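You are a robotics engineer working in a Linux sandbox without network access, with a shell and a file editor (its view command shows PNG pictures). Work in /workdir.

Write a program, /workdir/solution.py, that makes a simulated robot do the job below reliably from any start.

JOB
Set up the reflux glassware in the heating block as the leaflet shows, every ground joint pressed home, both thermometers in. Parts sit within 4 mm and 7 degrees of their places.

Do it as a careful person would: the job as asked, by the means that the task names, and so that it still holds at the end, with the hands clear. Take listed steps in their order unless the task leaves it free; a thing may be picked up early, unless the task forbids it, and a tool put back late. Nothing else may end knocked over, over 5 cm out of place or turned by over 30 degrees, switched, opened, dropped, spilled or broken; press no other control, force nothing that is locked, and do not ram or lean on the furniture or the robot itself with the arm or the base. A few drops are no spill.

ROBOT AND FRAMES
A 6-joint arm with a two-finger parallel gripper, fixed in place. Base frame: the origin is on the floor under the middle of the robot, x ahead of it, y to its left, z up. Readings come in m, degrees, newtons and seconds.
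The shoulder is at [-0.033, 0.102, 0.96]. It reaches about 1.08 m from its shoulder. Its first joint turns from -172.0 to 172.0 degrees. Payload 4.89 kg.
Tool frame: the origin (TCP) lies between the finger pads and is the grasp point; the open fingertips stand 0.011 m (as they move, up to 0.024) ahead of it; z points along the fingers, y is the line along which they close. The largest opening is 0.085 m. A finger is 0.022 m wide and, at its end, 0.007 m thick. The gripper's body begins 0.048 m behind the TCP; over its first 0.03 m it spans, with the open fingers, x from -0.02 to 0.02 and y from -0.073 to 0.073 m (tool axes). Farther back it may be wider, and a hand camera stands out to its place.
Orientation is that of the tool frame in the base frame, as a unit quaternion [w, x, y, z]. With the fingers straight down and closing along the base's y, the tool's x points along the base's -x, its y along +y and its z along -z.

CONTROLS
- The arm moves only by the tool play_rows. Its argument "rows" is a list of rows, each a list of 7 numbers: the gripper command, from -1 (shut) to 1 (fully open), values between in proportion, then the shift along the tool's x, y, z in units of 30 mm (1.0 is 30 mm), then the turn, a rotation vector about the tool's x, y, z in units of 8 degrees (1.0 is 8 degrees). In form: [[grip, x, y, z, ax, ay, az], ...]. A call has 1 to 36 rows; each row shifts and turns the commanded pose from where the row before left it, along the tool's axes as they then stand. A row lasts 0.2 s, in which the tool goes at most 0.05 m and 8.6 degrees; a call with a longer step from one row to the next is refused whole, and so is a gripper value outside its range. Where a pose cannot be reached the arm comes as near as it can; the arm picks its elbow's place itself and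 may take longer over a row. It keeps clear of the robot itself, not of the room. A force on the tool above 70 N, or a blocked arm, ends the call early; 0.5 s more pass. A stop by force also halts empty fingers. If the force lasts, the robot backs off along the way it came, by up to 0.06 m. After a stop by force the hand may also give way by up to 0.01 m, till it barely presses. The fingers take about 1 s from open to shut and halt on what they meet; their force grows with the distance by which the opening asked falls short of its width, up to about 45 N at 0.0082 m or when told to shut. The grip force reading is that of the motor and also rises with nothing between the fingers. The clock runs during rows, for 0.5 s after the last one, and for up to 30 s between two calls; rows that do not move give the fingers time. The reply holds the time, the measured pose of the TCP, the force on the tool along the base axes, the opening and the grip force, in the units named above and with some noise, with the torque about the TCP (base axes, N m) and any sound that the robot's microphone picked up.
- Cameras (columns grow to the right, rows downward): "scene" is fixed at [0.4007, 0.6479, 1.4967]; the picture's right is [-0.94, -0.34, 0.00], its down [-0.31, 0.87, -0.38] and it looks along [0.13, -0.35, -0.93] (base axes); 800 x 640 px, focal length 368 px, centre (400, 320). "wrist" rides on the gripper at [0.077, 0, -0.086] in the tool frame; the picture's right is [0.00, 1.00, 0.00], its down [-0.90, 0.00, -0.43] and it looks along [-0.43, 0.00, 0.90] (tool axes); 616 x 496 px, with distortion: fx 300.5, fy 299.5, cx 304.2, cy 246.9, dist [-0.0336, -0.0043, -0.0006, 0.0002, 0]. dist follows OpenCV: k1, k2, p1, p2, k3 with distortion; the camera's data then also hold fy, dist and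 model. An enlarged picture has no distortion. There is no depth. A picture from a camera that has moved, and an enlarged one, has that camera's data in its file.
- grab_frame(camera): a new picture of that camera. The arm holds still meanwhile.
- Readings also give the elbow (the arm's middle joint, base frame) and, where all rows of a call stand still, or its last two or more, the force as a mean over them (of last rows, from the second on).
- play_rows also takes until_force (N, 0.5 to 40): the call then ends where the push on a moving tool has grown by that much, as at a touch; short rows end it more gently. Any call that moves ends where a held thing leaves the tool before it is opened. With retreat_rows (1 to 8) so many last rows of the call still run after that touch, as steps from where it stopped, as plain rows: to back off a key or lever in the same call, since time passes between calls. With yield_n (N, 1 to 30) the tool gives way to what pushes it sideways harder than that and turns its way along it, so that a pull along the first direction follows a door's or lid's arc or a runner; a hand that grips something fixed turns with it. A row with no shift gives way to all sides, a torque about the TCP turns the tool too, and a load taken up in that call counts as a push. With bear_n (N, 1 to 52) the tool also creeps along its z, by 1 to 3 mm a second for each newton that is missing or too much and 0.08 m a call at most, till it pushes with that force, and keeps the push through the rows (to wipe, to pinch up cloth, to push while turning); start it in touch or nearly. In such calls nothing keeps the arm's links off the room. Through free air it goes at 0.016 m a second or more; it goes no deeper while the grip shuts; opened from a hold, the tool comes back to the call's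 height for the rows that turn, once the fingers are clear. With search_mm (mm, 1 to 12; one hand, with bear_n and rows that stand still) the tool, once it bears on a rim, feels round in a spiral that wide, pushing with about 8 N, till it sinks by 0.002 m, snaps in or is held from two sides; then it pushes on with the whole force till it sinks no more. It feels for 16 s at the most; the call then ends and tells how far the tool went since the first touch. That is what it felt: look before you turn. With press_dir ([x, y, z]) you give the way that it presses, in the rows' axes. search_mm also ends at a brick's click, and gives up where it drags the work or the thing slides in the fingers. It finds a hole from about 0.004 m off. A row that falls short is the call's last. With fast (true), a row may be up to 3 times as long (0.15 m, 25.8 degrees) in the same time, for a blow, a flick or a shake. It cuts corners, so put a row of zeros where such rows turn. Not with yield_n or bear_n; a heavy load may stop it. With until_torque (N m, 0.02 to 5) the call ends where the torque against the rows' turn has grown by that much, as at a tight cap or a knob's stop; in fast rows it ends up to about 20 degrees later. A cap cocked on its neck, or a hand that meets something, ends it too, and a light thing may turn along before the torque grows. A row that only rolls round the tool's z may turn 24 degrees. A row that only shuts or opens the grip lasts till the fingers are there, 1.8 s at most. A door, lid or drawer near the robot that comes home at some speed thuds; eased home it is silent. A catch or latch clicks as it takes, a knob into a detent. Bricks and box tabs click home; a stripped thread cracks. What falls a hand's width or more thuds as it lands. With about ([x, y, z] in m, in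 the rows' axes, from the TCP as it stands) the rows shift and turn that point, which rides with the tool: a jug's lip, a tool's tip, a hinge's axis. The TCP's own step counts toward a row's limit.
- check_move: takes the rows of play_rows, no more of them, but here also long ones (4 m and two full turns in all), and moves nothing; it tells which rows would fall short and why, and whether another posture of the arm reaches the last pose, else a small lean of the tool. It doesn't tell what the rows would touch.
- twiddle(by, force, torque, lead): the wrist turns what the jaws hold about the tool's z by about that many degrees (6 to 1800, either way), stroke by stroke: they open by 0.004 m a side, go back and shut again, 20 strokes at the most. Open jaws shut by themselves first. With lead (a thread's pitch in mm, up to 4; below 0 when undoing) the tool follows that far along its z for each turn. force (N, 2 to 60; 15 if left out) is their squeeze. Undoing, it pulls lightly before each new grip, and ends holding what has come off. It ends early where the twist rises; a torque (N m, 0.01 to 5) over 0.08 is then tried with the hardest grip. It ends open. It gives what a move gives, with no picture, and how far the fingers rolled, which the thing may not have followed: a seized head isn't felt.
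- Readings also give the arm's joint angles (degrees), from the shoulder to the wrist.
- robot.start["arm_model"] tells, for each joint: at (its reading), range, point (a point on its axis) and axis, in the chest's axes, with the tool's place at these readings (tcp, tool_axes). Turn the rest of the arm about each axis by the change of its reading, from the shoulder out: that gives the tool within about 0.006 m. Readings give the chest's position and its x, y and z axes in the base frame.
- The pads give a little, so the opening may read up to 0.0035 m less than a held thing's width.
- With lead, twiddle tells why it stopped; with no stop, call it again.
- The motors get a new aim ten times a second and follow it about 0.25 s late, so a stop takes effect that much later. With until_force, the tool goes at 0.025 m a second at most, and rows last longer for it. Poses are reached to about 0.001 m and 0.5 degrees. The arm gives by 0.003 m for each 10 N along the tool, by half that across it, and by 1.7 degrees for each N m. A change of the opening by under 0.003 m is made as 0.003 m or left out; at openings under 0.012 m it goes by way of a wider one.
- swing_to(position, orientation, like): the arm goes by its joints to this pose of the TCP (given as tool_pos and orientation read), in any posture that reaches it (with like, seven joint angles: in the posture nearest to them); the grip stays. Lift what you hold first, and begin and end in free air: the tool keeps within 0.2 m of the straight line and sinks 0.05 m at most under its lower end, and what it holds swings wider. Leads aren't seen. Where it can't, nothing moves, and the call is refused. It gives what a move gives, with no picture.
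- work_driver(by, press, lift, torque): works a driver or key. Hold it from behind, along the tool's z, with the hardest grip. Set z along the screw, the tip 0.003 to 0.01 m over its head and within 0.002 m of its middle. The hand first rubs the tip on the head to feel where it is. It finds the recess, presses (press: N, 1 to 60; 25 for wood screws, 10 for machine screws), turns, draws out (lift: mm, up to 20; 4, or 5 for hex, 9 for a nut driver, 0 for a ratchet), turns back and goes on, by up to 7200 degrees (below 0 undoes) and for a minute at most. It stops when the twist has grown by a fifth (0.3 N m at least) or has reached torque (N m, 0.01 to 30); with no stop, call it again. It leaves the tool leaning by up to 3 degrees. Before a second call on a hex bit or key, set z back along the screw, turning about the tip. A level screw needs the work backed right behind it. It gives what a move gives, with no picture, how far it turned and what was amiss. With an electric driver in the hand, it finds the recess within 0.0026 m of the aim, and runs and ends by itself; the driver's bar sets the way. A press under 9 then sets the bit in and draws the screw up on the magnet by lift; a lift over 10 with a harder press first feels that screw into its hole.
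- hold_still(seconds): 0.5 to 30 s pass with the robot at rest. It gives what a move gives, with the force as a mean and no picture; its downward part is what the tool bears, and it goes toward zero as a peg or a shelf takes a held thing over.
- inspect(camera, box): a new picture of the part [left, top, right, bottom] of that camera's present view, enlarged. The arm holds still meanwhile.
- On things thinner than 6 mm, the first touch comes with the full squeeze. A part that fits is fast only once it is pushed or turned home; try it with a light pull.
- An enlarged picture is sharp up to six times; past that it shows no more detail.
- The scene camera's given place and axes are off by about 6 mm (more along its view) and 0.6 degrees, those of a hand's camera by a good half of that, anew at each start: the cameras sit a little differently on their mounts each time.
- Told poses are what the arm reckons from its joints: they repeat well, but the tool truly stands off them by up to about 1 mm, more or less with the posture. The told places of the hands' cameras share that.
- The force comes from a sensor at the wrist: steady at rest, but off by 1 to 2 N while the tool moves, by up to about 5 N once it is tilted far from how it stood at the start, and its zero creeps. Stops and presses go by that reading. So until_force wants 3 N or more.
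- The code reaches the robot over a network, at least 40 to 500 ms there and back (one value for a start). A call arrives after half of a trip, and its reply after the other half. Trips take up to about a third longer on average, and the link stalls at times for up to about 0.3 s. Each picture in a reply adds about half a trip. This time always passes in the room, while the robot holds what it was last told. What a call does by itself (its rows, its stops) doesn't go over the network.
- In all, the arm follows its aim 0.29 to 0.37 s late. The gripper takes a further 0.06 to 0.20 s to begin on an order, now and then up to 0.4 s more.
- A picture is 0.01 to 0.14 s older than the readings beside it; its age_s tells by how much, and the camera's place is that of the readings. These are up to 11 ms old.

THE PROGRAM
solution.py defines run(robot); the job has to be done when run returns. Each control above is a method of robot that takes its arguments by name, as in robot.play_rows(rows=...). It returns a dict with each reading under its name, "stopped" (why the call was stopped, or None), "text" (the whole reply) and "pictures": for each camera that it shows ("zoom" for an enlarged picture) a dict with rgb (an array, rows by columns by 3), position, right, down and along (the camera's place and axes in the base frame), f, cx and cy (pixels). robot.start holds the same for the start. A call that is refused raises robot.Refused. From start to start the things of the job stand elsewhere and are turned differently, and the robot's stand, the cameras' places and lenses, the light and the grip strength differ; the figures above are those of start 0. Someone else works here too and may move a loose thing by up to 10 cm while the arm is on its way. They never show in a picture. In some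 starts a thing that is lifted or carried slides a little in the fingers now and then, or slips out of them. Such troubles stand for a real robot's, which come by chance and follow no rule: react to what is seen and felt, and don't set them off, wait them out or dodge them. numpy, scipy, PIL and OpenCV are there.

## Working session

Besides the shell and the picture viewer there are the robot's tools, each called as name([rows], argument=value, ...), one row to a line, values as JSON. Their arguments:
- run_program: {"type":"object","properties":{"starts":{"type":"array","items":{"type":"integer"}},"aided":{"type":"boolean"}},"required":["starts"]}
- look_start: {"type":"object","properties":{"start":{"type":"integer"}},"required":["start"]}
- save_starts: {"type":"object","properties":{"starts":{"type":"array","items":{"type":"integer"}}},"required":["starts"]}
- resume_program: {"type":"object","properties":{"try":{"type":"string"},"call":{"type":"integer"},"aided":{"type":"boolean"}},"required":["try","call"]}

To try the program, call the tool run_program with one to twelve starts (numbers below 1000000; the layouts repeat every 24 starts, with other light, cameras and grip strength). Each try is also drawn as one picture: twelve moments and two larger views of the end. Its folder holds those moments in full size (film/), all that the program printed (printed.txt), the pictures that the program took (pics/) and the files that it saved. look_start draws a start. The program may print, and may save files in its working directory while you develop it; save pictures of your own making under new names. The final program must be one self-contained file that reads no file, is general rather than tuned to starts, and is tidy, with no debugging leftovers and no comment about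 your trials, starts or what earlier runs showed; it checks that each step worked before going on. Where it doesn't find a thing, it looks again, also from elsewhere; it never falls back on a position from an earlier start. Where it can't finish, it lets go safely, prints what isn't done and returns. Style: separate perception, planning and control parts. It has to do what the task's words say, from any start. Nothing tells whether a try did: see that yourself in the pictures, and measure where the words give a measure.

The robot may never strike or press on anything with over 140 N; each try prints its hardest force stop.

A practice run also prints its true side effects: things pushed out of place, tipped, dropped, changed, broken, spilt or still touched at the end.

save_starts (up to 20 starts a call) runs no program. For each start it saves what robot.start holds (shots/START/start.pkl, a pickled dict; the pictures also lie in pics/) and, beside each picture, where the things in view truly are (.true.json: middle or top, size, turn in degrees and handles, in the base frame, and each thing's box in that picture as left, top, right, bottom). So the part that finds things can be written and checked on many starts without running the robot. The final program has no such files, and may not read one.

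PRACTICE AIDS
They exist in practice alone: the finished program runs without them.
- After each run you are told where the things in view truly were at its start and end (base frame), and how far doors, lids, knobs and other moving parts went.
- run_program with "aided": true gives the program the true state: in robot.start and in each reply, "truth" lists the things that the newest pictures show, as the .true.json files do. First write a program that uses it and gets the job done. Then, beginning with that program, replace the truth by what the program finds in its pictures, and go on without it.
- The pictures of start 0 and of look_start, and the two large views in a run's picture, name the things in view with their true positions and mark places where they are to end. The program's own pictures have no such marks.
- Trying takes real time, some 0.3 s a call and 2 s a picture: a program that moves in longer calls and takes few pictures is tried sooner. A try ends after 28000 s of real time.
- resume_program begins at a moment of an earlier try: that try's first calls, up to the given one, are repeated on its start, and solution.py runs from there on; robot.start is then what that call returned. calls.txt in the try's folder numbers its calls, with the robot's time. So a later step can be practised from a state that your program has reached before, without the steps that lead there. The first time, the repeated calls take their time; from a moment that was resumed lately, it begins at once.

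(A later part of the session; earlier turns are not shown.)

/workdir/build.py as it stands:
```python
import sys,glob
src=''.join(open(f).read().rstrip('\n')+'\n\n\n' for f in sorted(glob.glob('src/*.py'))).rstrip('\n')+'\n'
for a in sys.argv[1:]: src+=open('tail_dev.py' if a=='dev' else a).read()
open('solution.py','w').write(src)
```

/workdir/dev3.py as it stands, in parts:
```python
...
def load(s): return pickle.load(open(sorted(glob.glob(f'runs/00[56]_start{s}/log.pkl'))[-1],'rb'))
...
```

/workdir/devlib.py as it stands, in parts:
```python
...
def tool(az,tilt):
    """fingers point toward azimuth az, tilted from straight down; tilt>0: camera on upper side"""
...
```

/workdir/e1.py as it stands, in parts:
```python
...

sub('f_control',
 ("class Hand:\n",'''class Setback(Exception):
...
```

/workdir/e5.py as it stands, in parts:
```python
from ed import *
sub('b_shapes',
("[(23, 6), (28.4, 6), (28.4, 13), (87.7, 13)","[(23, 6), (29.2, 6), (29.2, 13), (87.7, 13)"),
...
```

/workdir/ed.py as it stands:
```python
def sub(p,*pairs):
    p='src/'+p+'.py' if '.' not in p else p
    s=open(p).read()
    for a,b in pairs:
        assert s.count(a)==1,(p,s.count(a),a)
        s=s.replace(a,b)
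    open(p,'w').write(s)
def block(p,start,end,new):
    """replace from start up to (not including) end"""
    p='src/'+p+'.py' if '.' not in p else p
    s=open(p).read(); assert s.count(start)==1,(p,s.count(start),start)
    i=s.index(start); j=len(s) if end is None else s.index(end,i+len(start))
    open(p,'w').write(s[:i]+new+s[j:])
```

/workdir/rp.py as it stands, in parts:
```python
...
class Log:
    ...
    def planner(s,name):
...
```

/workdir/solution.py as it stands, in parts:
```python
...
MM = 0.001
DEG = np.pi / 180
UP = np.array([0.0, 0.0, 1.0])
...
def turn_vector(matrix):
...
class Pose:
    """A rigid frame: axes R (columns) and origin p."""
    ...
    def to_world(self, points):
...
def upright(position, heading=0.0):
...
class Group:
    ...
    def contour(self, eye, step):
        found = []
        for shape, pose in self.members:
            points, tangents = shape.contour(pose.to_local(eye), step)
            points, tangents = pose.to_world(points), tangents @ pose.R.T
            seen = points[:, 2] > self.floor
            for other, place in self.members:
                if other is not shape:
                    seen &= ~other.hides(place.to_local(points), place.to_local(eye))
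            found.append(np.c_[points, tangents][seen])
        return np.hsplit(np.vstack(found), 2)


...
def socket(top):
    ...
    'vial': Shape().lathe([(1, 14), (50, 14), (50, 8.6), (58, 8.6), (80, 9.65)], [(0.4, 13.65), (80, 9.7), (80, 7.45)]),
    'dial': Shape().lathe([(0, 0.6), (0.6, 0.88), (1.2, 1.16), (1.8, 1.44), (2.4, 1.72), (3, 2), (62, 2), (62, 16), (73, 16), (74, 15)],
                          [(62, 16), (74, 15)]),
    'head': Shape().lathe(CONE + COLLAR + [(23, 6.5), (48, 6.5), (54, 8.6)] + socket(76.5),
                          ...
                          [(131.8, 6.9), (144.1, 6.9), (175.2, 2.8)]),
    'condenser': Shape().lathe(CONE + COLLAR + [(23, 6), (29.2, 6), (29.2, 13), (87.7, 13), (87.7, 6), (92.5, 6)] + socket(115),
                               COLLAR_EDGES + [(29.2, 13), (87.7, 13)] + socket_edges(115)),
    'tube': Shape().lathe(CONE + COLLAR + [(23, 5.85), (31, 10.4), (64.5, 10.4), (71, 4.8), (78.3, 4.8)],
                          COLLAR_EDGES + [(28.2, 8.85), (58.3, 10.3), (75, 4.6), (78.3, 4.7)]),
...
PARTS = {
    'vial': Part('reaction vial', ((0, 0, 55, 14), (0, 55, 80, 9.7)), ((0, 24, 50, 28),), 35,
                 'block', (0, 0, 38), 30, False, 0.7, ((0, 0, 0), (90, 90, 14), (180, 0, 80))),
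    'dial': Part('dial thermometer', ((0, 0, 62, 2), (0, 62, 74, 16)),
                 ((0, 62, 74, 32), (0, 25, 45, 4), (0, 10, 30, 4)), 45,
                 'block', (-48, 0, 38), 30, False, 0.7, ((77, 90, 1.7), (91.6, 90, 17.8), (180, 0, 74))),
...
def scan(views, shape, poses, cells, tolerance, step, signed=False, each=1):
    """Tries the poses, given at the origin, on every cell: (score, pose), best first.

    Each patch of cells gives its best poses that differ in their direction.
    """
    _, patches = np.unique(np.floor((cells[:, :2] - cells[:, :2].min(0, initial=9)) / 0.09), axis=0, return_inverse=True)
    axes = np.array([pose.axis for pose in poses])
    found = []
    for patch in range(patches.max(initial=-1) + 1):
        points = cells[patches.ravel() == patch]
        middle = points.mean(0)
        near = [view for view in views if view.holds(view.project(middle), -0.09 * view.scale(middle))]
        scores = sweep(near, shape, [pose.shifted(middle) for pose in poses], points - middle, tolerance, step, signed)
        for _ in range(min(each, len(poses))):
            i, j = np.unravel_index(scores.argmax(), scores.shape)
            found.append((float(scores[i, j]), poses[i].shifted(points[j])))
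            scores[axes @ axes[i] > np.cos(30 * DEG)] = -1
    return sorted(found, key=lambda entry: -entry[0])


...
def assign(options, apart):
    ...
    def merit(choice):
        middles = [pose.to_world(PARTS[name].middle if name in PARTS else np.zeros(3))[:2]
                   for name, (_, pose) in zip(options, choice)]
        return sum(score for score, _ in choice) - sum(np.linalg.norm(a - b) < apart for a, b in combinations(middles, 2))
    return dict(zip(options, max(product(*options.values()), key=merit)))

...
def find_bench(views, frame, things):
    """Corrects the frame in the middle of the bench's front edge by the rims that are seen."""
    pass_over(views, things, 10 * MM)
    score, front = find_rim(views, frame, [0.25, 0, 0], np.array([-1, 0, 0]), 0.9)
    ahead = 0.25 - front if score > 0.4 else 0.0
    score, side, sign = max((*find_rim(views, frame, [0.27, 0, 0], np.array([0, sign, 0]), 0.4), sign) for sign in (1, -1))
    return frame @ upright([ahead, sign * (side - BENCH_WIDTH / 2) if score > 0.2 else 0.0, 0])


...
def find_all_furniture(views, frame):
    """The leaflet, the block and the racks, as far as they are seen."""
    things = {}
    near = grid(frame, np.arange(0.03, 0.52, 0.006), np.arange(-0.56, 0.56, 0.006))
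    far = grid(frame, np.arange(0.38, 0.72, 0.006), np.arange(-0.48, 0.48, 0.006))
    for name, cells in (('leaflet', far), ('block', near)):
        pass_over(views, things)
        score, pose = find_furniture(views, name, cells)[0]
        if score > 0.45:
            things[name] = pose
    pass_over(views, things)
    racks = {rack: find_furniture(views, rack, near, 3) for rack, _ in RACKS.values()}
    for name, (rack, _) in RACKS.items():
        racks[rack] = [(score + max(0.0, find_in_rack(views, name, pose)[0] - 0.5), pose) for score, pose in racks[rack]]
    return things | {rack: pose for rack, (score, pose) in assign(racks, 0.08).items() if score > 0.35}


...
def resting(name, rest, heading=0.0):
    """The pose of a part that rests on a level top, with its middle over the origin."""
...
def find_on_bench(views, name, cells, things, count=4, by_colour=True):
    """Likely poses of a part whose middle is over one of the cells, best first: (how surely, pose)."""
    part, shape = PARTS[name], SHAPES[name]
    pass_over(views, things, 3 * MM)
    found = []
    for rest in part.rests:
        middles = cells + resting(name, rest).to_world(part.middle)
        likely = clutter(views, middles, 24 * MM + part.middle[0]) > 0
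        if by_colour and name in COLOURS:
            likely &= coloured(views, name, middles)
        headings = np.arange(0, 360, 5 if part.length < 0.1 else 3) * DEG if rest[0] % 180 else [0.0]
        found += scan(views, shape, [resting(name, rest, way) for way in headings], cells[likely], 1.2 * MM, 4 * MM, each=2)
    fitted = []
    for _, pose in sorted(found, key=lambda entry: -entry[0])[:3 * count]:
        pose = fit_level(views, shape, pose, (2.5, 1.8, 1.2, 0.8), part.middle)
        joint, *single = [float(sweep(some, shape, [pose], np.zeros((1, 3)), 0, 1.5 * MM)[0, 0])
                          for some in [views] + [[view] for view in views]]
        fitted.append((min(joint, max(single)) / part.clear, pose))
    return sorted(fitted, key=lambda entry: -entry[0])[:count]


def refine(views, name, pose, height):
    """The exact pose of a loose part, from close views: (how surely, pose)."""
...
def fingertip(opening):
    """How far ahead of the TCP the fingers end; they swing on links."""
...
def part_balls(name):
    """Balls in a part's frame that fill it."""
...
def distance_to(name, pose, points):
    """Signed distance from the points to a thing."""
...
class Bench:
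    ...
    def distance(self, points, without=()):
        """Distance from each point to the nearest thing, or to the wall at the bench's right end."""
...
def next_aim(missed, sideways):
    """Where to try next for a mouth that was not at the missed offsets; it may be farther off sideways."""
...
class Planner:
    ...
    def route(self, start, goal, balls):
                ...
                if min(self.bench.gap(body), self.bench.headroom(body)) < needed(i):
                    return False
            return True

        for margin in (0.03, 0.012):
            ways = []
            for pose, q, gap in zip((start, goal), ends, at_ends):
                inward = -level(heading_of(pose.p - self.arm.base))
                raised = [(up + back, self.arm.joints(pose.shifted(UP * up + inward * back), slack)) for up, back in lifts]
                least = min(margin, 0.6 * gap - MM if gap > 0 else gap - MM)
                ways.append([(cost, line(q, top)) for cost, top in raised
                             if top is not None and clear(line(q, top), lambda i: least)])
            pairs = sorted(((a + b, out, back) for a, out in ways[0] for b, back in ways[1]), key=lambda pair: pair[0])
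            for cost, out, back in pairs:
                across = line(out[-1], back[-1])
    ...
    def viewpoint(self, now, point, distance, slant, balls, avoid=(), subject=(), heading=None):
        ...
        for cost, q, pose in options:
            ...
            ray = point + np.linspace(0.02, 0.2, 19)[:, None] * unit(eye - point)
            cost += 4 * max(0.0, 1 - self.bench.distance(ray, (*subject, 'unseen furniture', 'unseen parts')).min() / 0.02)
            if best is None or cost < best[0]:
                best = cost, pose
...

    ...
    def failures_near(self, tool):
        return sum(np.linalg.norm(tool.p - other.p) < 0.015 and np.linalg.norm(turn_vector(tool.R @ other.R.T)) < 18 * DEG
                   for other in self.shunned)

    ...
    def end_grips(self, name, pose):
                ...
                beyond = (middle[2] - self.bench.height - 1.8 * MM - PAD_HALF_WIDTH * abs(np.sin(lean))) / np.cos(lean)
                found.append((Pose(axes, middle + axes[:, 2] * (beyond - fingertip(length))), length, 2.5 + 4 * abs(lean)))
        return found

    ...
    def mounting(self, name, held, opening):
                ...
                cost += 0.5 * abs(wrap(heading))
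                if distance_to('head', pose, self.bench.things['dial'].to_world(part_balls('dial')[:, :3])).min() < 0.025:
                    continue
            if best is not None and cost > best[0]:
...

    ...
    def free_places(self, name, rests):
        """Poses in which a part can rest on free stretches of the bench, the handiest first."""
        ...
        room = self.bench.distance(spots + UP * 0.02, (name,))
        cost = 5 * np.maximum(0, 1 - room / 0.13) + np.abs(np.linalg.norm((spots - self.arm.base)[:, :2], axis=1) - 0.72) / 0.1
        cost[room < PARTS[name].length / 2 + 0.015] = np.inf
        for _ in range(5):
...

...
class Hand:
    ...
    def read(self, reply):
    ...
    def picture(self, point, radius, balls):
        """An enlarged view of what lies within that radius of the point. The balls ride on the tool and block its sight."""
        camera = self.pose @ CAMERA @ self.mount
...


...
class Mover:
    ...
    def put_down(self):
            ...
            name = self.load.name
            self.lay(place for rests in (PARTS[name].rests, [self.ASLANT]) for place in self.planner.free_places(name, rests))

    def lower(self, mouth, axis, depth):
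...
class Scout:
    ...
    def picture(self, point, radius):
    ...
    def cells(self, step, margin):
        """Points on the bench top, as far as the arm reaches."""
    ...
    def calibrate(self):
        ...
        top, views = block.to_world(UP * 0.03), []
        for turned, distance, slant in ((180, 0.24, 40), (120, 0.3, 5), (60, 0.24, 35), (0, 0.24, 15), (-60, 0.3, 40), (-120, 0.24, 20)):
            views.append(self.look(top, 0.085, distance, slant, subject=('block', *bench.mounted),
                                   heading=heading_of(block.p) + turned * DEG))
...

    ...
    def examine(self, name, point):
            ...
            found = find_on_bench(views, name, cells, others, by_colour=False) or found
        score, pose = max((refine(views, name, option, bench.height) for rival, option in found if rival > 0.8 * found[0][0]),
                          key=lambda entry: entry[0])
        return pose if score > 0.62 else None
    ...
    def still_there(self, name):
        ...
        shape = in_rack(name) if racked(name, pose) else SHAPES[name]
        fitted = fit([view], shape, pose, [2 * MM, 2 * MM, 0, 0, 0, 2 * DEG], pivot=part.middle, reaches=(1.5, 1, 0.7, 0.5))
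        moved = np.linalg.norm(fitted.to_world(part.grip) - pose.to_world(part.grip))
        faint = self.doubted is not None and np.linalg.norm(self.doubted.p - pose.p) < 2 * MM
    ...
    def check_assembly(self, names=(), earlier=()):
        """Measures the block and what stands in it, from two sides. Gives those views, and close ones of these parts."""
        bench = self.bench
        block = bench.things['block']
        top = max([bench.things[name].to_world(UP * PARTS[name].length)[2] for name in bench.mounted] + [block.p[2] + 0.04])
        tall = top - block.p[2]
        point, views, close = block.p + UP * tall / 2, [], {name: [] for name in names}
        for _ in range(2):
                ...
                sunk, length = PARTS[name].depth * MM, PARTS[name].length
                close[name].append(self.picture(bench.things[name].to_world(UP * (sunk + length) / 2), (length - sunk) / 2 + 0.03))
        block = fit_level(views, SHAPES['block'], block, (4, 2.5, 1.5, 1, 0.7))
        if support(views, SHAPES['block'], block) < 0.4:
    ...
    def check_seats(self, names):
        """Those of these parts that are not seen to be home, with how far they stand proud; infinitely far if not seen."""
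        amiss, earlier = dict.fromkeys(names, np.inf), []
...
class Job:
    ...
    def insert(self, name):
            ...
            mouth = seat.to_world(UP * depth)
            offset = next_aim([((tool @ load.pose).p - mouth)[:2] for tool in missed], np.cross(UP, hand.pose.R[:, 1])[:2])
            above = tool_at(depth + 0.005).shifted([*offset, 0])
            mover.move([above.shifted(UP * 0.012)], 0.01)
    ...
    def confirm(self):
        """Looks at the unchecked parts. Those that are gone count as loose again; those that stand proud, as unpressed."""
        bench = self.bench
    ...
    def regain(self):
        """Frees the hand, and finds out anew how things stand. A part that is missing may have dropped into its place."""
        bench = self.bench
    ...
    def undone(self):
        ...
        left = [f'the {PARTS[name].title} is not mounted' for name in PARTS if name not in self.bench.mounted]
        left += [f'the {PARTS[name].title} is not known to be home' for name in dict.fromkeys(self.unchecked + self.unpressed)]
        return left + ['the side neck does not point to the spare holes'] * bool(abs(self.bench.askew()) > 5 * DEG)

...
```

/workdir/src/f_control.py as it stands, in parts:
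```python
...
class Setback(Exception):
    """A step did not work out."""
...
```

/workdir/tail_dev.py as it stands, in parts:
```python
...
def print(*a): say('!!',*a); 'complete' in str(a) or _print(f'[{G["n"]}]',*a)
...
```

```bash
cd /workdir && cp solution.py before_wrap.py && cp -r src src_031 && python - <<'E'
from ed import sub
sub('b_shapes',
 ("""[(0, 0.6), (0.6, 0.88), (1.2, 1.16), (1.8, 1.44), (2.4, 1.72), (3, 2), (62, 2), (62, 16), (73, 16), (74, 15)],
                          [(62, 16), (74, 15)]),""","""[(0, 0.6), (0.6, 0.88), (1.2, 1.16), (1.8, 1.44), (2.4, 1.72), (3, 2), (62, 2),
                           (62, 16), (73, 16), (74, 15)], [(62, 16), (74, 15)]),"""),
 ("""(87.7, 6), (92.5, 6)] + socket(115),
""","""(87.7, 6), (92.5, 6)]
                               + socket(115),
"""))
sub('d_find',
 ("""    _, patches = np.unique(np.floor((cells[:, :2] - cells[:, :2].min(0, initial=9)) / 0.09), axis=0, return_inverse=True)
""","""    squares = np.floor((cells[:, :2] - cells[:, :2].min(0, initial=9)) / 0.09)
    _, patches = np.unique(squares, axis=0, return_inverse=True)
"""),
 ("""        return sum(score for score, _ in choice) - sum(np.linalg.norm(a - b) < apart for a, b in combinations(middles, 2))
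""","""        clashes = sum(np.linalg.norm(a - b) < apart for a, b in combinations(middles, 2))
        return sum(score for score, _ in choice) - clashes
"""),
 ("""np.array([0, sign, 0]), 0.4), sign) for sign in (1, -1))""","""np.array([0, sign, 0]), 0.4), sign)
                            for sign in (1, -1))"""),
 ("""    found = []
    for score, pose in scan(views, outline, [upright([0, 0, 0], way) for way in headings], cells, 3 * MM, 12 * MM, True):""",
  """    poses, found = [upright([0, 0, 0], way) for way in headings], []
    for score, pose in scan(views, outline, poses, cells, 3 * MM, 12 * MM, signed=True):"""),
 ("""- 0.5), pose) for score, pose in racks[rack]]""","""- 0.5), pose)
                       for score, pose in racks[rack]]"""),
 ("""        found += scan(views, shape, [resting(name, rest, way) for way in headings], cells[likely], 1.2 * MM, 4 * MM, each=2)
""","""        poses = [resting(name, rest, way) for way in headings]
        found += scan(views, shape, poses, cells[likely], 1.2 * MM, 4 * MM, each=2)
"""))
sub('e_plan',
 ("""inward * back), slack)) for up, back in lifts]""","""inward * back), slack))
                          for up, back in lifts]"""),
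 ("""            cost += 4 * max(0.0, 1 - self.bench.distance(ray, (*subject, 'unseen furniture', 'unseen parts')).min() / 0.02)
""","""            passes = self.bench.distance(ray, (*subject, 'unseen furniture', 'unseen parts')).min()
            cost += 4 * max(0.0, 1 - passes / 0.02)
"""),
 ("""< 0.015 and np.linalg.norm(turn_vector(tool.R @ other.R.T)) < 18 * DEG
                   for other in self.shunned)""","""< 0.015
                   and np.linalg.norm(turn_vector(tool.R @ other.R.T)) < 18 * DEG for other in self.shunned)"""),
 ("""                found.append((Pose(axes, middle + axes[:, 2] * (beyond - fingertip(length))), length, 2.5 + 4 * abs(lean)))
""","""                tool = Pose(axes, middle + axes[:, 2] * (beyond - fingertip(length)))
                found.append((tool, length, 2.5 + 4 * abs(lean)))
"""),
 ("""                if distance_to('head', pose, self.bench.things['dial'].to_world(part_balls('dial')[:, :3])).min() < 0.025:
""","""                dial = self.bench.things['dial'].to_world(part_balls('dial')[:, :3])
                if distance_to('head', pose, dial).min() < 0.025:
"""),
 ("""        cost = 5 * np.maximum(0, 1 - room / 0.13) + np.abs(np.linalg.norm((spots - self.arm.base)[:, :2], axis=1) - 0.72) / 0.1
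""","""        reach = np.linalg.norm((spots - self.arm.base)[:, :2], axis=1)
        cost = 5 * np.maximum(0, 1 - room / 0.13) + np.abs(reach - 0.72) / 0.1
"""))
sub('f_control',
 ('''"""An enlarged view of what lies within that radius of the point. The balls ride on the tool and block its sight."""''',
  '''"""An enlarged view of all within that radius of the point. The balls ride on the tool and block its sight."""'''))
sub('g_job',
 ("""[self.ASLANT]) for place in self.planner.free_places(name, rests))""","""[self.ASLANT])
                     for place in self.planner.free_places(name, rests))"""),
 ("""(0, 0.24, 15), (-60, 0.3, 40), (-120, 0.24, 20)):""","""(0, 0.24, 15),
                                        (-60, 0.3, 40), (-120, 0.24, 20)):"""),
 ("""max((refine(views, name, option, bench.height) for rival, option in found if rival > 0.8 * found[0][0]),
                          key=lambda entry: entry[0])""","""max((refine(views, name, option, bench.height) for rival, option in found
                           if rival > 0.8 * found[0][0]), key=lambda entry: entry[0])"""),
 ("""2 * DEG], pivot=part.middle, reaches=(1.5, 1, 0.7, 0.5))""","""2 * DEG], pivot=part.middle,
                     reaches=(1.5, 1, 0.7, 0.5))"""),
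 ('''"""Measures the block and what stands in it, from two sides. Gives those views, and close ones of these parts."""''',
  '''"""Measures the block and what stands in it from two sides. Gives those views, and close ones of these parts."""'''),
 ("""        top = max([bench.things[name].to_world(UP * PARTS[name].length)[2] for name in bench.mounted] + [block.p[2] + 0.04])
        tall = top - block.p[2]
""","""        tops = [bench.things[name].to_world(UP * PARTS[name].length)[2] for name in bench.mounted]
        tall = max([0.04] + [top - block.p[2] for top in tops])
"""),
 ("""                close[name].append(self.picture(bench.things[name].to_world(UP * (sunk + length) / 2), (length - sunk) / 2 + 0.03))
""","""                middle = bench.things[name].to_world(UP * (sunk + length) / 2)
                close[name].append(self.picture(middle, (length - sunk) / 2 + 0.03))
"""),
 ('''"""Those of these parts that are not seen to be home, with how far they stand proud; infinitely far if not seen."""''',
  '''"""Those of these parts that are not seen to be home, with how far they stand proud: infinitely if unseen."""'''),
 ("""            offset = next_aim([((tool @ load.pose).p - mouth)[:2] for tool in missed], np.cross(UP, hand.pose.R[:, 1])[:2])
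""","""            sideways = np.cross(UP, hand.pose.R[:, 1])[:2]
            offset = next_aim([((tool @ load.pose).p - mouth)[:2] for tool in missed], sideways)
"""),
 ('''"""Looks at the unchecked parts. Those that are gone count as loose again; those that stand proud, as unpressed."""''',
  '''"""Looks at the unchecked parts. Those that are gone count as loose; those that stand proud, as unpressed."""'''),
 ('''"""Frees the hand, and finds out anew how things stand. A part that is missing may have dropped into its place."""''',
  '''"""Frees the hand and finds out anew how things stand. A missing part may have dropped into its place."""'''),
 ("""is not known to be home' for name in dict.fromkeys""","""is not known to be home'
                 for name in dict.fromkeys"""))
E
python build.py && awk 'length>120{print FILENAME": "FNR}' solution.py; python -c "import solution" && diff <(python -c "import ast;print(ast.unparse(ast.parse(open('before_wrap.py').read())))") <(python -c "import ast;print(ast.unparse(ast.parse(open('solution.py').read())))") | cut -c1-170
```

```text
505c505,506
<     _, patches = np.unique(np.floor((cells[:, :2] - cells[:, :2].min(0, initial=9)) / 0.09), axis=0, return_inverse=True)
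---
>     squares = np.floor((cells[:, :2] - cells[:, :2].min(0, initial=9)) / 0.09)
>     _, patches = np.unique(squares, axis=0, return_inverse=True)
528c529,530
<         return sum((score for score, _ in choice)) - sum((np.linalg.norm(a - b) < apart for a, b in combinations(middles, 2)))
---
>         clashes = sum((np.linalg.norm(a - b) < apart for a, b in combinations(middles, 2)))
>         return sum((score for score, _ in choice)) - clashes
561,562c563,564
<     found = []
<     for score, pose in scan(views, outline, [upright([0, 0, 0], way) for way in headings], cells, 3 * MM, 12 * MM, True):
---
>     poses, found = ([upright([0, 0, 0], way) for way in headings], [])
>     for score, pose in scan(views, outline, poses, cells, 3 * MM, 12 * MM, signed=True):
651c653,654
<         found += scan(views, shape, [resting(name, rest, way) for way in headings], cells[likely], 1.2 * MM, 4 * MM, each=2)
---
>         poses = [resting(name, rest, way) for way in headings]
>         found += scan(views, shape, poses, cells[likely], 1.2 * MM, 4 * MM, each=2)
1030c1033,1034
<             cost += 4 * max(0.0, 1 - self.bench.distance(ray, (*subject, 'unseen furniture', 'unseen parts')).min() / 0.02)
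---
>             passes = self.bench.distance(ray, (*subject, 'unseen furniture', 'unseen parts')).min()
>             cost += 4 * max(0.0, 1 - passes / 0.02)
1079c1083,1084
<                 found.append((Pose(axes, middle + axes[:, 2] * (beyond - fingertip(length))), length, 2.5 + 4 * abs(lean)))
---
>                 tool = Pose(axes, middle + axes[:, 2] * (beyond - fingertip(length)))
>                 found.append((tool, length, 2.5 + 4 * abs(lean)))
1130c1135,1136
<                 if distance_to('head', pose, self.bench.things['dial'].to_world(part_balls('dial')[:, :3])).min() < 0.025:
---
>                 dial = self.bench.things['dial'].to_world(part_balls('dial')[:, :3])
>                 if distance_to('head', pose, dial).min() < 0.025:
1186c1192,1193
<         cost = 5 * np.maximum(0, 1 - room / 0.13) + np.abs(np.linalg.norm((spots - self.arm.base)[:, :2], axis=1) - 0.72) / 0.1
---
>         reach = np.linalg.norm((spots - self.arm.base)[:, :2], axis=1)
>         cost = 5 * np.maximum(0, 1 - room / 0.13) + np.abs(reach - 0.72) / 0.1
1301c1308
<         """An enlarged view of what lies within that radius of the point. The balls ride on the tool and block its sight."""
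---
>         """An enlarged view of all within that radius of the point. The balls ride on the tool and block its sight."""
1655c1662
<         """Measures the block and what stands in it, from two sides. Gives those views, and close ones of these parts."""
---
>         """Measures the block and what stands in it from two sides. Gives those views, and close ones of these parts."""
1658,1659c1665,1666
<         top = max([bench.things[name].to_world(UP * PARTS[name].length)[2] for name in bench.mounted] + [block.p[2] + 0.04])
<         tall = top - block.p[2]
---
>         tops = [bench.things[name].to_world(UP * PARTS[name].length)[2] for name in bench.mounted]
>         tall = max([0.04] + [top - block.p[2] for top in tops])
1665c1672,1673
<                 close[name].append(self.picture(bench.things[name].to_world(UP * (sunk + length) / 2), (length - sunk) / 2 + 0.03))
---
>                 middle = bench.things[name].to_world(UP * (sunk + length) / 2)
>                 close[name].append(self.picture(middle, (length - sunk) / 2 + 0.03))
1676c1684
<         """Those of these parts that are not seen to be home, with how far they stand proud; infinitely far if not seen."""
---
>         """Those of these parts that are not seen to be home, with how far they stand proud: infinitely if unseen."""
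1767c1775,1776
<             offset = next_aim([((tool @ load.pose).p - mouth)[:2] for tool in missed], np.cross(UP, hand.pose.R[:, 1])[:2])
---
>             sideways = np.cross(UP, hand.pose.R[:, 1])[:2]
>             offset = next_aim([((tool @ load.pose).p - mouth)[:2] for tool in missed], sideways)
1798c1807
<         """Looks at the unchecked parts. Those that are gone count as loose again; those that stand proud, as unpressed."""
---
>         """Looks at the unchecked parts. Those that are gone count as loose; those that stand proud, as unpressed."""
1832c1841
<         """Frees the hand, and finds out anew how things stand. A part that is missing may have dropped into its place."""
---
>         """Frees the hand and finds out anew how things stand. A missing part may have dropped into its place."""
```

run_program(starts=[12,13,14,15])

```text
start 12: the program ran to its end; ended at 1139 s after 414 calls; force stops 0; side effects: none; picture: runs/031_start12/film.png
truly, at the start (base frame, m): heating block middle [0.534, 0.453, 0.759], turned 75.0 degrees; reaction vial middle [0.427, 0.498, 0.78], turned 5.0 degrees; stem thermometer middle [0.732, 0.242, 0.831], turned -31.0 degrees; dial thermometer middle [0.789, 0.442, 0.757], turned -157.0 degrees; two-necked head middle [0.849, 0.235, 0.749], turned 125.0 degrees; thermometer adapter middle [0.588, 0.356, 0.751], turned 81.0 degrees; air condenser middle [0.284, 0.657, 0.811], turned -70.0 degrees; drying tube middle [0.486, 0.657, 0.75], turned 45.0 degrees
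truly, at the end (base frame, m): heating block middle [0.614, 0.482, 0.759], turned 75.0 degrees; reaction vial middle [0.615, 0.483, 0.788], turned -76.0 degrees; stem thermometer middle [0.616, 0.485, 0.862], turned 46.0 degrees; dial thermometer middle [0.601, 0.435, 0.785], turned 100.0 degrees; two-necked head middle [0.62, 0.505, 0.849], turned 76.0 degrees; thermometer adapter middle [0.616, 0.486, 0.885], turned 171.0 degrees; air condenser middle [0.626, 0.528, 0.927], turned 1.0 degrees; drying tube middle [0.627, 0.53, 1.004], turned -160.0 degrees
Setback with the reaction vial: what it goes into is not where it was.
Setback with the reaction vial: what it goes into is not where it was.
Setback with the reaction vial: what it goes into is not where it was.
The reflux set-up is complete.

start 13: the program ran to its end; ended at 795 s after 334 calls; force stops 0; side effects: none; picture: runs/031_start13/film.png
truly, at the start (base frame, m): heating block middle [0.639, 0.488, 0.759], turned 51.0 degrees; reaction vial middle [0.749, 0.569, 0.78], turned 103.0 degrees; stem thermometer middle [0.885, 0.374, 0.831], turned -80.0 degrees; dial thermometer middle [0.977, 0.175, 0.75], turned 166.0 degrees; two-necked head middle [0.542, 0.385, 0.749], turned 6.0 degrees; thermometer adapter middle [0.78, 0.509, 0.751], turned 174.0 degrees; air condenser middle [0.429, 0.675, 0.811], turned -82.0 degrees; drying tube middle [0.417, 0.432, 0.75], turned -141.0 degrees
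truly, at the end (base frame, m): heating block middle [0.639, 0.488, 0.759], turned 51.0 degrees; reaction vial middle [0.639, 0.489, 0.788], turned 163.0 degrees; stem thermometer middle [0.639, 0.491, 0.862], turned -29.0 degrees; dial thermometer middle [0.608, 0.451, 0.785], turned 130.0 degrees; two-necked head middle [0.653, 0.507, 0.849], turned 52.0 degrees; thermometer adapter middle [0.64, 0.492, 0.885], turned 127.0 degrees; air condenser middle [0.666, 0.526, 0.927], turned -20.0 degrees; drying tube middle [0.667, 0.528, 1.004], turned -137.0 degrees
Setback with the drying tube: it has been moved.
The reflux set-up is complete.

start 14: the program ran to its end; ended at 681 s after 316 calls; force stops 0; side effects: none; picture: runs/031_start14/film.png
truly, at the start (base frame, m): heating block middle [0.605, 0.417, 0.759], turned -15.0 degrees; reaction vial middle [0.705, 0.296, 0.78], turned 113.0 degrees; stem thermometer middle [0.843, 0.322, 0.831], turned -46.0 degrees; dial thermometer middle [0.825, 0.197, 0.757], turned 110.0 degrees; two-necked head middle [0.833, 0.506, 0.749], turned 170.0 degrees; thermometer adapter middle [0.582, 0.548, 0.751], turned 29.0 degrees; air condenser middle [0.449, 0.675, 0.811], turned -15.0 degrees; drying tube middle [0.459, 0.506, 0.75], turned 154.0 degrees
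truly, at the end (base frame, m): heating block middle [0.605, 0.417, 0.759], turned -15.0 degrees; reaction vial middle [0.606, 0.417, 0.788], turned 115.0 degrees; stem thermometer middle [0.608, 0.417, 0.862], turned -61.0 degrees; dial thermometer middle [0.559, 0.43, 0.785], turned 113.0 degrees; two-necked head middle [0.628, 0.412, 0.849], turned -14.0 degrees; thermometer adapter middle [0.609, 0.417, 0.885], turned -35.0 degrees; air condenser middle [0.651, 0.407, 0.927], turned -29.0 degrees; drying tube middle [0.653, 0.406, 1.004], turned 109.0 degrees
The reflux set-up is complete.

start 15: the program ran to its end; ended at 779 s after 341 calls; force stops 0; side effects: none; picture: runs/031_start15/film.png
truly, at the start (base frame, m): heating block middle [0.695, 0.513, 0.759], turned 170.0 degrees; reaction vial middle [0.621, 0.428, 0.78], turned -142.0 degrees; stem thermometer middle [0.779, 0.261, 0.831], turned -60.0 degrees; dial thermometer middle [0.847, 0.204, 0.75], turned 170.0 degrees; two-necked head middle [0.622, 0.596, 0.749], turned 37.0 degrees; thermometer adapter middle [0.529, 0.56, 0.751], turned 148.0 degrees; air condenser middle [0.432, 0.734, 0.811], turned -22.0 degrees; drying tube middle [0.406, 0.566, 0.75], turned 117.0 degrees
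truly, at the end (base frame, m): heating block middle [0.695, 0.513, 0.759], turned 170.0 degrees; reaction vial middle [0.694, 0.512, 0.788], turned 47.0 degrees; stem thermometer middle [0.691, 0.513, 0.862], turned 94.0 degrees; dial thermometer middle [0.744, 0.504, 0.785], turned 89.0 degrees; two-necked head middle [0.671, 0.516, 0.849], turned 172.0 degrees; thermometer adapter middle [0.69, 0.513, 0.885], turned -178.0 degrees; air condenser middle [0.647, 0.519, 0.927], turned 153.0 degrees; drying tube middle [0.644, 0.519, 1.003], turned -97.0 degrees
The reflux set-up is complete.
```

View /workdir/runs/031_start12/film.png

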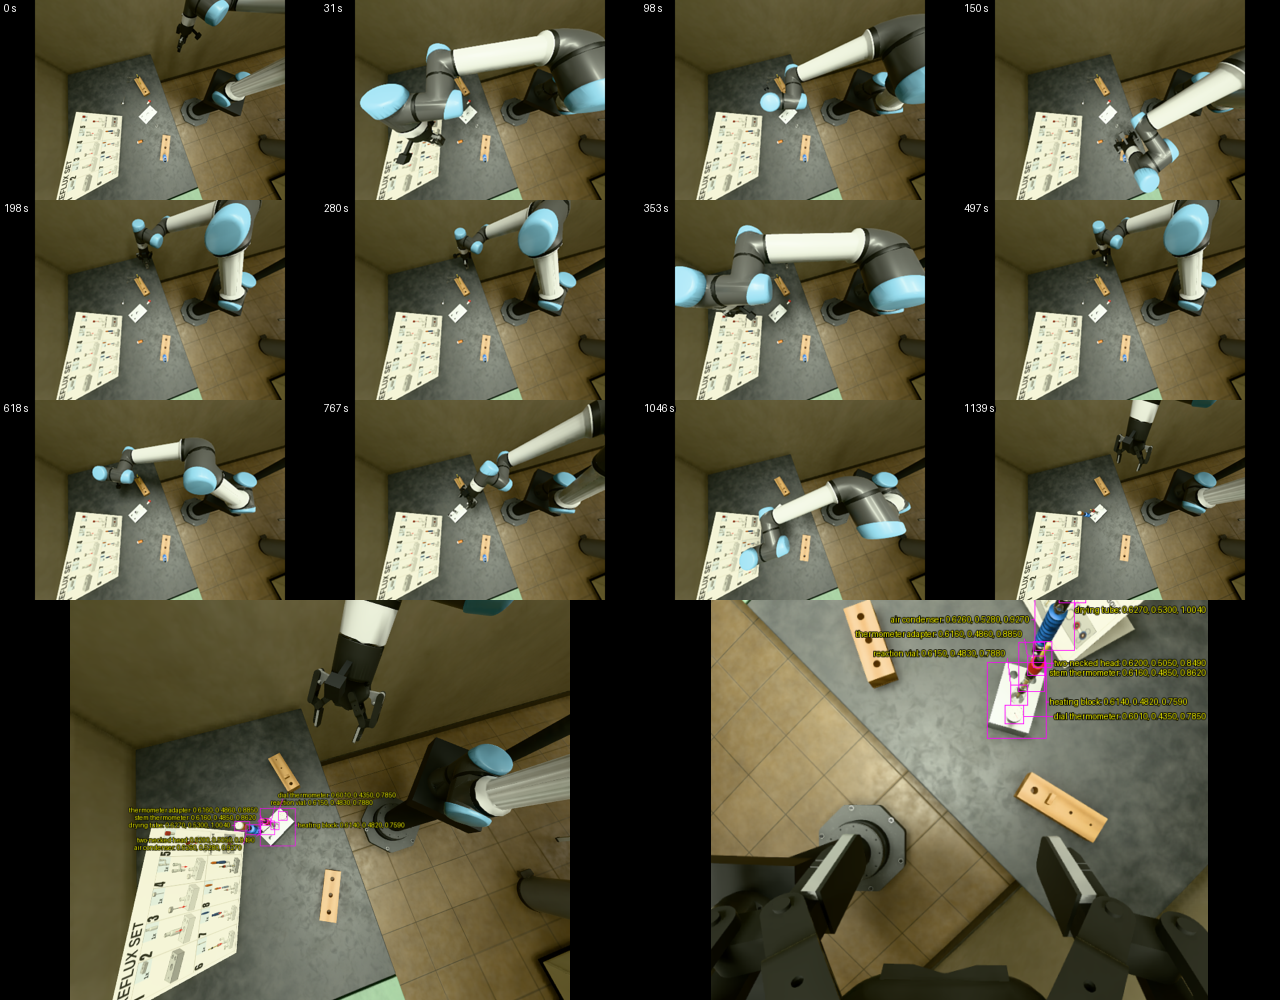

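```bash
cd /workdir && cat runs/031_start12/printed.txt; sed -n 1,140p runs/031_start12/calls.txt | cut -c1-150 | awk '{printf "%s | ", $0; if (NR%3==0) print ""}' | cut -c1-330; ls runs/031_start12/pics | wc -l
```

```text
Setback with the reaction vial: what it goes into is not where it was.
Setback with the reaction vial: what it goes into is not where it was.
Setback with the reaction vial: what it goes into is not where it was.
The reflux set-up is complete.
1 6.7 s play_rows | 2 7.1 s inspect | 3 10.8 s play_rows | 
4 11.1 s inspect | 5 14.4 s play_rows | 6 14.8 s inspect | 
7 18.5 s play_rows | 8 18.9 s inspect | 9 23.2 s play_rows | 
10 23.7 s inspect | 11 27.3 s play_rows | 12 27.7 s inspect | 
13 31.2 s play_rows | 14 31.6 s inspect | 15 35.2 s play_rows | 
16 35.5 s inspect | 17 54.1 s play_rows | 18 54.5 s inspect | 
19 58.6 s play_rows | 20 59.0 s inspect | 21 63.2 s play_rows | 
22 63.5 s inspect | 23 67.0 s play_rows | 24 67.4 s inspect | 
25 76.3 s play_rows | 26 78.7 s play_rows | 27 79.1 s inspect | 
28 83.1 s play_rows | 29 83.5 s inspect | 30 90.0 s play_rows | 
31 90.4 s inspect | 32 93.7 s play_rows | 33 94.1 s inspect | 
34 97.5 s play_rows | 35 97.9 s inspect | 36 100.6 s play_rows | 
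37 101.0 s inspect | 38 104.4 s play_rows | 39 104.7 s inspect | 
40 107.7 s play_rows | 41 108.0 s inspect | 42 111.0 s play_rows | 
43 111.4 s inspect | 44 114.3 s play_rows | 45 114.8 s inspect | 
46 118.5 s play_rows | 47 118.9 s inspect | 48 150.1 s play_rows | 
49 150.5 s inspect | 50 154.8 s play_rows | 51 155.2 s inspect | 
52 161.6 s play_rows | 53 164.7 s play_rows | 54 165.1 s inspect | 
55 168.1 s play_rows | 56 169.9 s play_rows | 57 173.0 s play_rows | 
58 179.8 s play_rows | 59 180.2 s inspect | 60 186.6 s play_rows | 
61 188.8 s play_rows | 62 192.1 s play_rows | 63 194.2 s play_rows | 
64 195.6 s play_rows | 65 198.1 s play_rows | 66 200.8 s play_rows | 
67 202.6 s play_rows | 68 203.0 s inspect | 69 209.0 s play_rows | 
70 209.4 s inspect | 71 215.3 s play_rows | 72 222.5 s play_rows | 
73 222.8 s inspect | 74 225.8 s play_rows | 75 227.5 s play_rows | 
76 230.5 s play_rows | 77 235.8 s play_rows | 78 236.1 s inspect | 
79 242.7 s play_rows | 80 244.9 s play_rows | 81 247.8 s play_rows | 
82 249.8 s play_rows | 83 251.3 s play_rows | 84 253.7 s play_rows | 
85 256.3 s play_rows | 86 258.4 s play_rows | 87 258.8 s inspect | 
88 264.6 s play_rows | 89 265.1 s inspect | 90 270.9 s play_rows | 
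91 274.6 s play_rows | 92 274.9 s inspect | 93 277.9 s play_rows | 
94 279.8 s play_rows | 95 282.8 s play_rows | 96 291.7 s play_rows | 
97 296.7 s play_rows | 98 297.1 s inspect | 99 306.2 s play_rows | 
100 308.6 s play_rows | 101 310.9 s play_rows | 102 313.8 s play_rows | 
103 315.8 s play_rows | 104 317.5 s play_rows | 105 320.0 s play_rows | 
106 326.6 s play_rows | 107 328.6 s play_rows | 108 329.0 s inspect | 
109 332.6 s play_rows | 110 332.9 s inspect | 111 336.9 s play_rows | 
112 337.3 s inspect | 113 341.0 s play_rows | 114 341.4 s inspect | 
115 346.4 s play_rows | 116 346.8 s inspect | 117 352.5 s play_rows | 
118 352.9 s inspect | 119 356.4 s play_rows | 120 356.8 s inspect | 
121 360.3 s play_rows | 122 360.7 s inspect | 123 373.1 s play_rows | 
124 373.5 s inspect | 125 377.8 s play_rows | 126 378.1 s inspect | 
127 382.2 s play_rows | 128 382.6 s inspect | 129 385.9 s play_rows | 
130 386.3 s inspect | 131 395.2 s play_rows | 132 397.6 s play_rows | 
133 398.0 s inspect | 134 401.8 s play_rows | 135 402.2 s inspect | 
136 409.5 s play_rows | 137 409.9 s inspect | 138 413.1 s play_rows | 
139 413.5 s inspect | 140 416.6 s play_rows | 
308
```

```bash
cd /workdir && ls runs/031_start12/pics | sed -n 44,64p | tr '\n' ' '; python - <<'E'
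import glob,cv2,numpy as np
fs=sorted(glob.glob('runs/031_start12/pics/*zoom*.png'))
sel=fs[23:31]
print(sel)
ims=[cv2.resize(cv2.imread(f),(384,310)) for f in sel]
for i,f in zip(ims,sel): cv2.putText(i,f.split('/')[-1],(5,20),0,0.6,(0,255,255),2)
cv2.imwrite('v_12.png',np.vstack([np.hstack(ims[:4]),np.hstack(ims[4:])]))
E
grep -h "Setback" runs/02[0-8]*/printed.txt runs/01*/printed.txt | sed 's/^\[[0-9]*\] //' | sort | uniq -c
```

```text
052_zoom.png 055_zoom.json 055_zoom.png 057_zoom.json 057_zoom.png 060_zoom.json 060_zoom.png 063_zoom.json 063_zoom.png 065_zoom.json 065_zoom.png 069_zoom.json 069_zoom.png 075_zoom.json 075_zoom.png 086_zoom.json 086_zoom.png 089_zoom.json 089_zoom.png 093_zoom.json 093_zoom.png ['runs/031_start12/pics/063_zoom.png', 'runs/031_start12/pics/065_zoom.png', 'runs/031_start12/pics/069_zoom.png', 'runs/031_start12/pics/075_zoom.png', 'runs/031_start12/pics/086_zoom.png', 'runs/031_start12/pics/089_zoom.png', 'runs/031_start12/pics/093_zoom.png', 'runs/031_start12/pics/099_zoom.png']
      1 Setback with the air condenser: it does not go into its place.
      1 Setback with the air condenser: it was not found.
      1 Setback with the reaction vial: it does not go into its place.
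      1 Setback with the two-necked head: it was not found.
```

View /workdir/v_12.png

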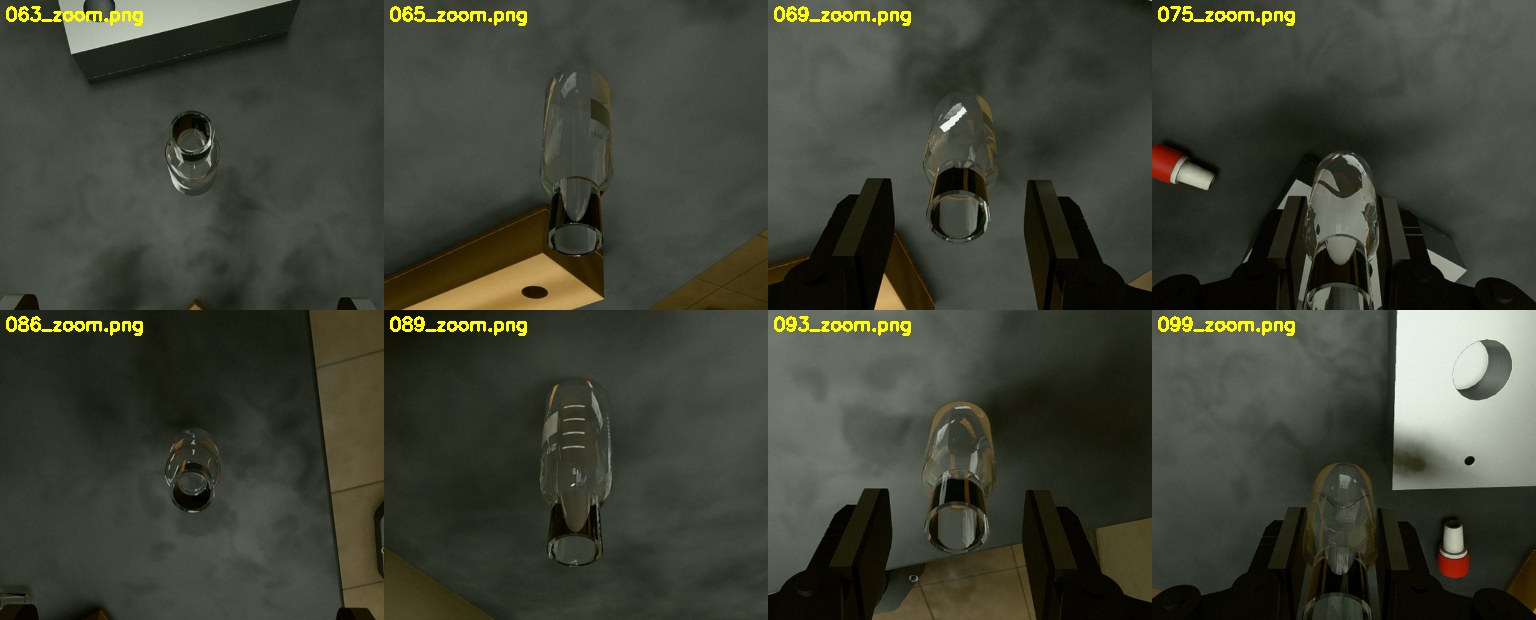

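```bash
cd /workdir && python - <<'E'
from ed import sub
sub('f_control',('''    """A step did not work out."""
''','''    """A step did not work out."""


class Upset(Setback):
    """A setback after which the whole bench has to be looked over anew."""
'''))
sub('g_job',
("""            self.bench.things.pop(name, None)
            self.surveyed = False
            raise Setback('it was not found')""","""            self.bench.things.pop(name, None)
            raise Upset('it was not found')"""),
("""            self.surveyed = False
            raise Setback('the heating block is not where it was')""","""            raise Upset('the heating block is not where it was')"""),
("raise Setback('what it goes into is not where it was')","raise Upset('what it goes into is not where it was')"),
("""        raise Setback('it does not go into its place')""","""        if PARTS[name].carrier == 'block':
            raise Upset('its hole in the heating block was not found')
        raise Setback('it does not go into its place')"""),
("if in_a_row % 3 == 0:","if isinstance(setback, Upset) or in_a_row % 3 == 0:"))
E
grep -n "surveyed" src/*.py; python build.py dev; cat plan.py; sed -n 1,60p faults.py
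```

```text
src/g_job.py:191:        self.surveyed = False      # whether the last survey still holds
src/g_job.py:258:        self.surveyed = True
src/g_job.py:549:        if not self.scout.surveyed:
src/g_job.py:579:                    self.scout.surveyed = False
PLAN={(0.751,0.187):[('vial','hover'),('adapter','hover'),('tube','hover')],
(0.467,0.508):[('dial','hover'),('condenser','hover'),('head','block')],
(0.62,0.619):[('head','hover'),('stem','lift')],
(0.639,0.394):[('vial','carry'),('stem','hover'),('condenser','lift')]}

# ---------------- fault injection (development only)
FAULTS=set()
def drop(m,when):
    if m.load is not None and (m.load.name,when) in FAULTS:
        FAULTS.discard((m.load.name,when)); print('FAULT',m.load.name,when)
        m.hand.open_to(m.load.width+0.012); m.hand.still(3); m.hand.open_to(0); m.check_load()
_lift=Mover.lift
def lift(s,name,grasp): _lift(s,name,grasp); drop(s,'lift')
Mover.lift=lift
_rc=Scout.regard_carrier
def rc(s,name,touched): drop(s.mover,'hover'); return _rc(s,name,touched)
Scout.regard_carrier=rc
_go=Mover.go
def go(s,goal):
    if s.load is not None and (s.load.name,'carry') in FAULTS:
        path=s.planner.route(s.hand.aim,goal,s.balls(2*MM))
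        k=next(i for i,p in enumerate(path) if np.linalg.norm((p.p-goal.p)[:2])<0.5*np.linalg.norm((path[0].p-goal.p)[:2]))
        s.move(path[:k+1]); drop(s,'carry')
    return _go(s,goal)
Mover.go=go
_m2=Job.mount
def mount2(s,name):
    if (name,'block') in FAULTS:
        FAULTS.discard((name,'block')); print('FAULT block belief')
        b=s.bench.things['block']; s.bench.place_block(b.turned(UP*0.3,b.p).shifted([0.04,-0.045,0]))
    return _m2(s,name)
Job.mount=mount2
_run2=run
def run(robot):
    b=next(t['centre'] for t in robot.start['truth'] if t['name']=='heating block')
    key=min(PLAN,key=lambda k:np.hypot(k[0]-b[0],k[1]-b[1]))
    FAULTS.update(PLAN[key]); _run2(robot)
```

run_program(starts=[12,108,133,160], aided=true)

```text
start 12: the program ran to its end; ended at 822 s after 296 calls; force stops 0; side effects: none; picture: runs/032_start12/film.png
truly, at the start (base frame, m): heating block middle [0.534, 0.453, 0.759], turned 75.0 degrees; reaction vial middle [0.427, 0.498, 0.78], turned 5.0 degrees; stem thermometer middle [0.732, 0.242, 0.831], turned -31.0 degrees; dial thermometer middle [0.789, 0.442, 0.757], turned -157.0 degrees; two-necked head middle [0.849, 0.235, 0.749], turned 125.0 degrees; thermometer adapter middle [0.588, 0.356, 0.751], turned 81.0 degrees; air condenser middle [0.284, 0.657, 0.811], turned -70.0 degrees; drying tube middle [0.486, 0.657, 0.75], turned 45.0 degrees
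truly, at the end (base frame, m): heating block middle [0.534, 0.453, 0.759], turned 75.0 degrees; reaction vial middle [0.534, 0.454, 0.788], turned -173.0 degrees; stem thermometer middle [0.535, 0.455, 0.862], turned 43.0 degrees; dial thermometer middle [0.52, 0.406, 0.785], turned 126.0 degrees; two-necked head middle [0.54, 0.475, 0.849], turned 75.0 degrees; thermometer adapter middle [0.535, 0.456, 0.885], turned 169.0 degrees; air condenser middle [0.546, 0.498, 0.927], turned 2.0 degrees; drying tube middle [0.546, 0.5, 1.004], turned -166.0 degrees
[296] snaps 4 END mounted 7 clock 821 cpu 224 rss 459

start 108: the program ran to its end; ended at 748 s after 299 calls; force stops 0; side effects: none; picture: runs/032_start108/film.png
truly, at the start (base frame, m): heating block middle [0.534, 0.453, 0.759], turned 75.0 degrees; reaction vial middle [0.427, 0.498, 0.78], turned 5.0 degrees; stem thermometer middle [0.732, 0.242, 0.831], turned -31.0 degrees; dial thermometer middle [0.789, 0.442, 0.757], turned -157.0 degrees; two-necked head middle [0.849, 0.235, 0.749], turned 125.0 degrees; thermometer adapter middle [0.588, 0.356, 0.751], turned 81.0 degrees; air condenser middle [0.284, 0.657, 0.811], turned -70.0 degrees; drying tube middle [0.486, 0.657, 0.75], turned 45.0 degrees; glassware stand middle [0.714, 0.254, 0.765], turned -31.0 degrees
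truly, at the end (base frame, m): heating block middle [0.534, 0.453, 0.759], turned 75.0 degrees; reaction vial middle [0.534, 0.454, 0.788], turned -143.0 degrees; stem thermometer middle [0.534, 0.456, 0.862], turned 45.0 degrees; dial thermometer middle [0.521, 0.406, 0.785], turned 165.0 degrees; two-necked head middle [0.54, 0.476, 0.849], turned 75.0 degrees; thermometer adapter middle [0.535, 0.457, 0.885], turned 157.0 degrees; air condenser middle [0.546, 0.499, 0.927], turned 3.0 degrees; drying tube middle [0.546, 0.502, 1.004], turned -164.0 degrees
[299] snaps 4 END mounted 7 clock 748 cpu 202 rss 445

start 133: the program ran to its end; ended at 802 s after 329 calls; force stops 0; side effects: none; picture: runs/032_start133/film.png
truly, at the start (base frame, m): heating block middle [0.639, 0.488, 0.759], turned 51.0 degrees; reaction vial middle [0.749, 0.568, 0.78], turned 103.0 degrees; stem thermometer middle [0.885, 0.374, 0.831], turned -80.0 degrees; dial thermometer middle [0.977, 0.175, 0.75], turned 166.0 degrees; two-necked head middle [0.542, 0.385, 0.749], turned 6.0 degrees; thermometer adapter middle [0.781, 0.509, 0.751], turned 174.0 degrees; air condenser middle [0.43, 0.675, 0.811], turned -82.0 degrees; drying tube middle [0.417, 0.431, 0.75], turned -141.0 degrees; glassware stand middle [0.437, 0.621, 0.757], turned -82.0 degrees
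truly, at the end (base frame, m): heating block middle [0.639, 0.488, 0.759], turned 51.0 degrees; reaction vial middle [0.64, 0.489, 0.788], turned -115.0 degrees; stem thermometer middle [0.641, 0.491, 0.862], turned -27.0 degrees; dial thermometer middle [0.61, 0.451, 0.785], turned 130.0 degrees; two-necked head middle [0.654, 0.508, 0.849], turned 51.0 degrees; thermometer adapter middle [0.641, 0.492, 0.885], turned 125.0 degrees; air condenser middle [0.668, 0.527, 0.927], turned -17.0 degrees; drying tube middle [0.67, 0.529, 1.004], turned -118.0 degrees
[329] snaps 4 END mounted 7 clock 802 cpu 221 rss 467

start 160: the program ran to its end; ended at 788 s after 278 calls; force stops 0; side effects: none; picture: runs/032_start160/film.png
truly, at the start (base frame, m): heating block middle [0.603, 0.435, 0.759], turned 129.0 degrees; reaction vial middle [0.467, 0.506, 0.78], turned -102.0 degrees; stem thermometer middle [0.797, 0.314, 0.831], turned -37.0 degrees; dial thermometer middle [0.933, 0.428, 0.75], turned -48.0 degrees; two-necked head middle [0.661, 0.624, 0.749], turned 66.0 degrees; thermometer adapter middle [0.549, 0.739, 0.751], turned 140.0 degrees; air condenser middle [0.416, 0.738, 0.811], turned -44.0 degrees; drying tube middle [0.507, 0.599, 0.75], turned -27.0 degrees
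truly, at the end (base frame, m): heating block middle [0.603, 0.435, 0.759], turned 129.0 degrees; reaction vial middle [0.603, 0.436, 0.788], turned 80.0 degrees; stem thermometer middle [0.601, 0.437, 0.862], turned 91.0 degrees; dial thermometer middle [0.631, 0.398, 0.785], turned -150.0 degrees; two-necked head middle [0.589, 0.453, 0.849], turned 129.0 degrees; thermometer adapter middle [0.601, 0.438, 0.885], turned -140.0 degrees; air condenser middle [0.574, 0.471, 0.927], turned 84.0 degrees; drying tube middle [0.573, 0.473, 1.004], turned -130.0 degrees
[278] snaps 4 END mounted 7 clock 787 cpu 207 rss 471
```

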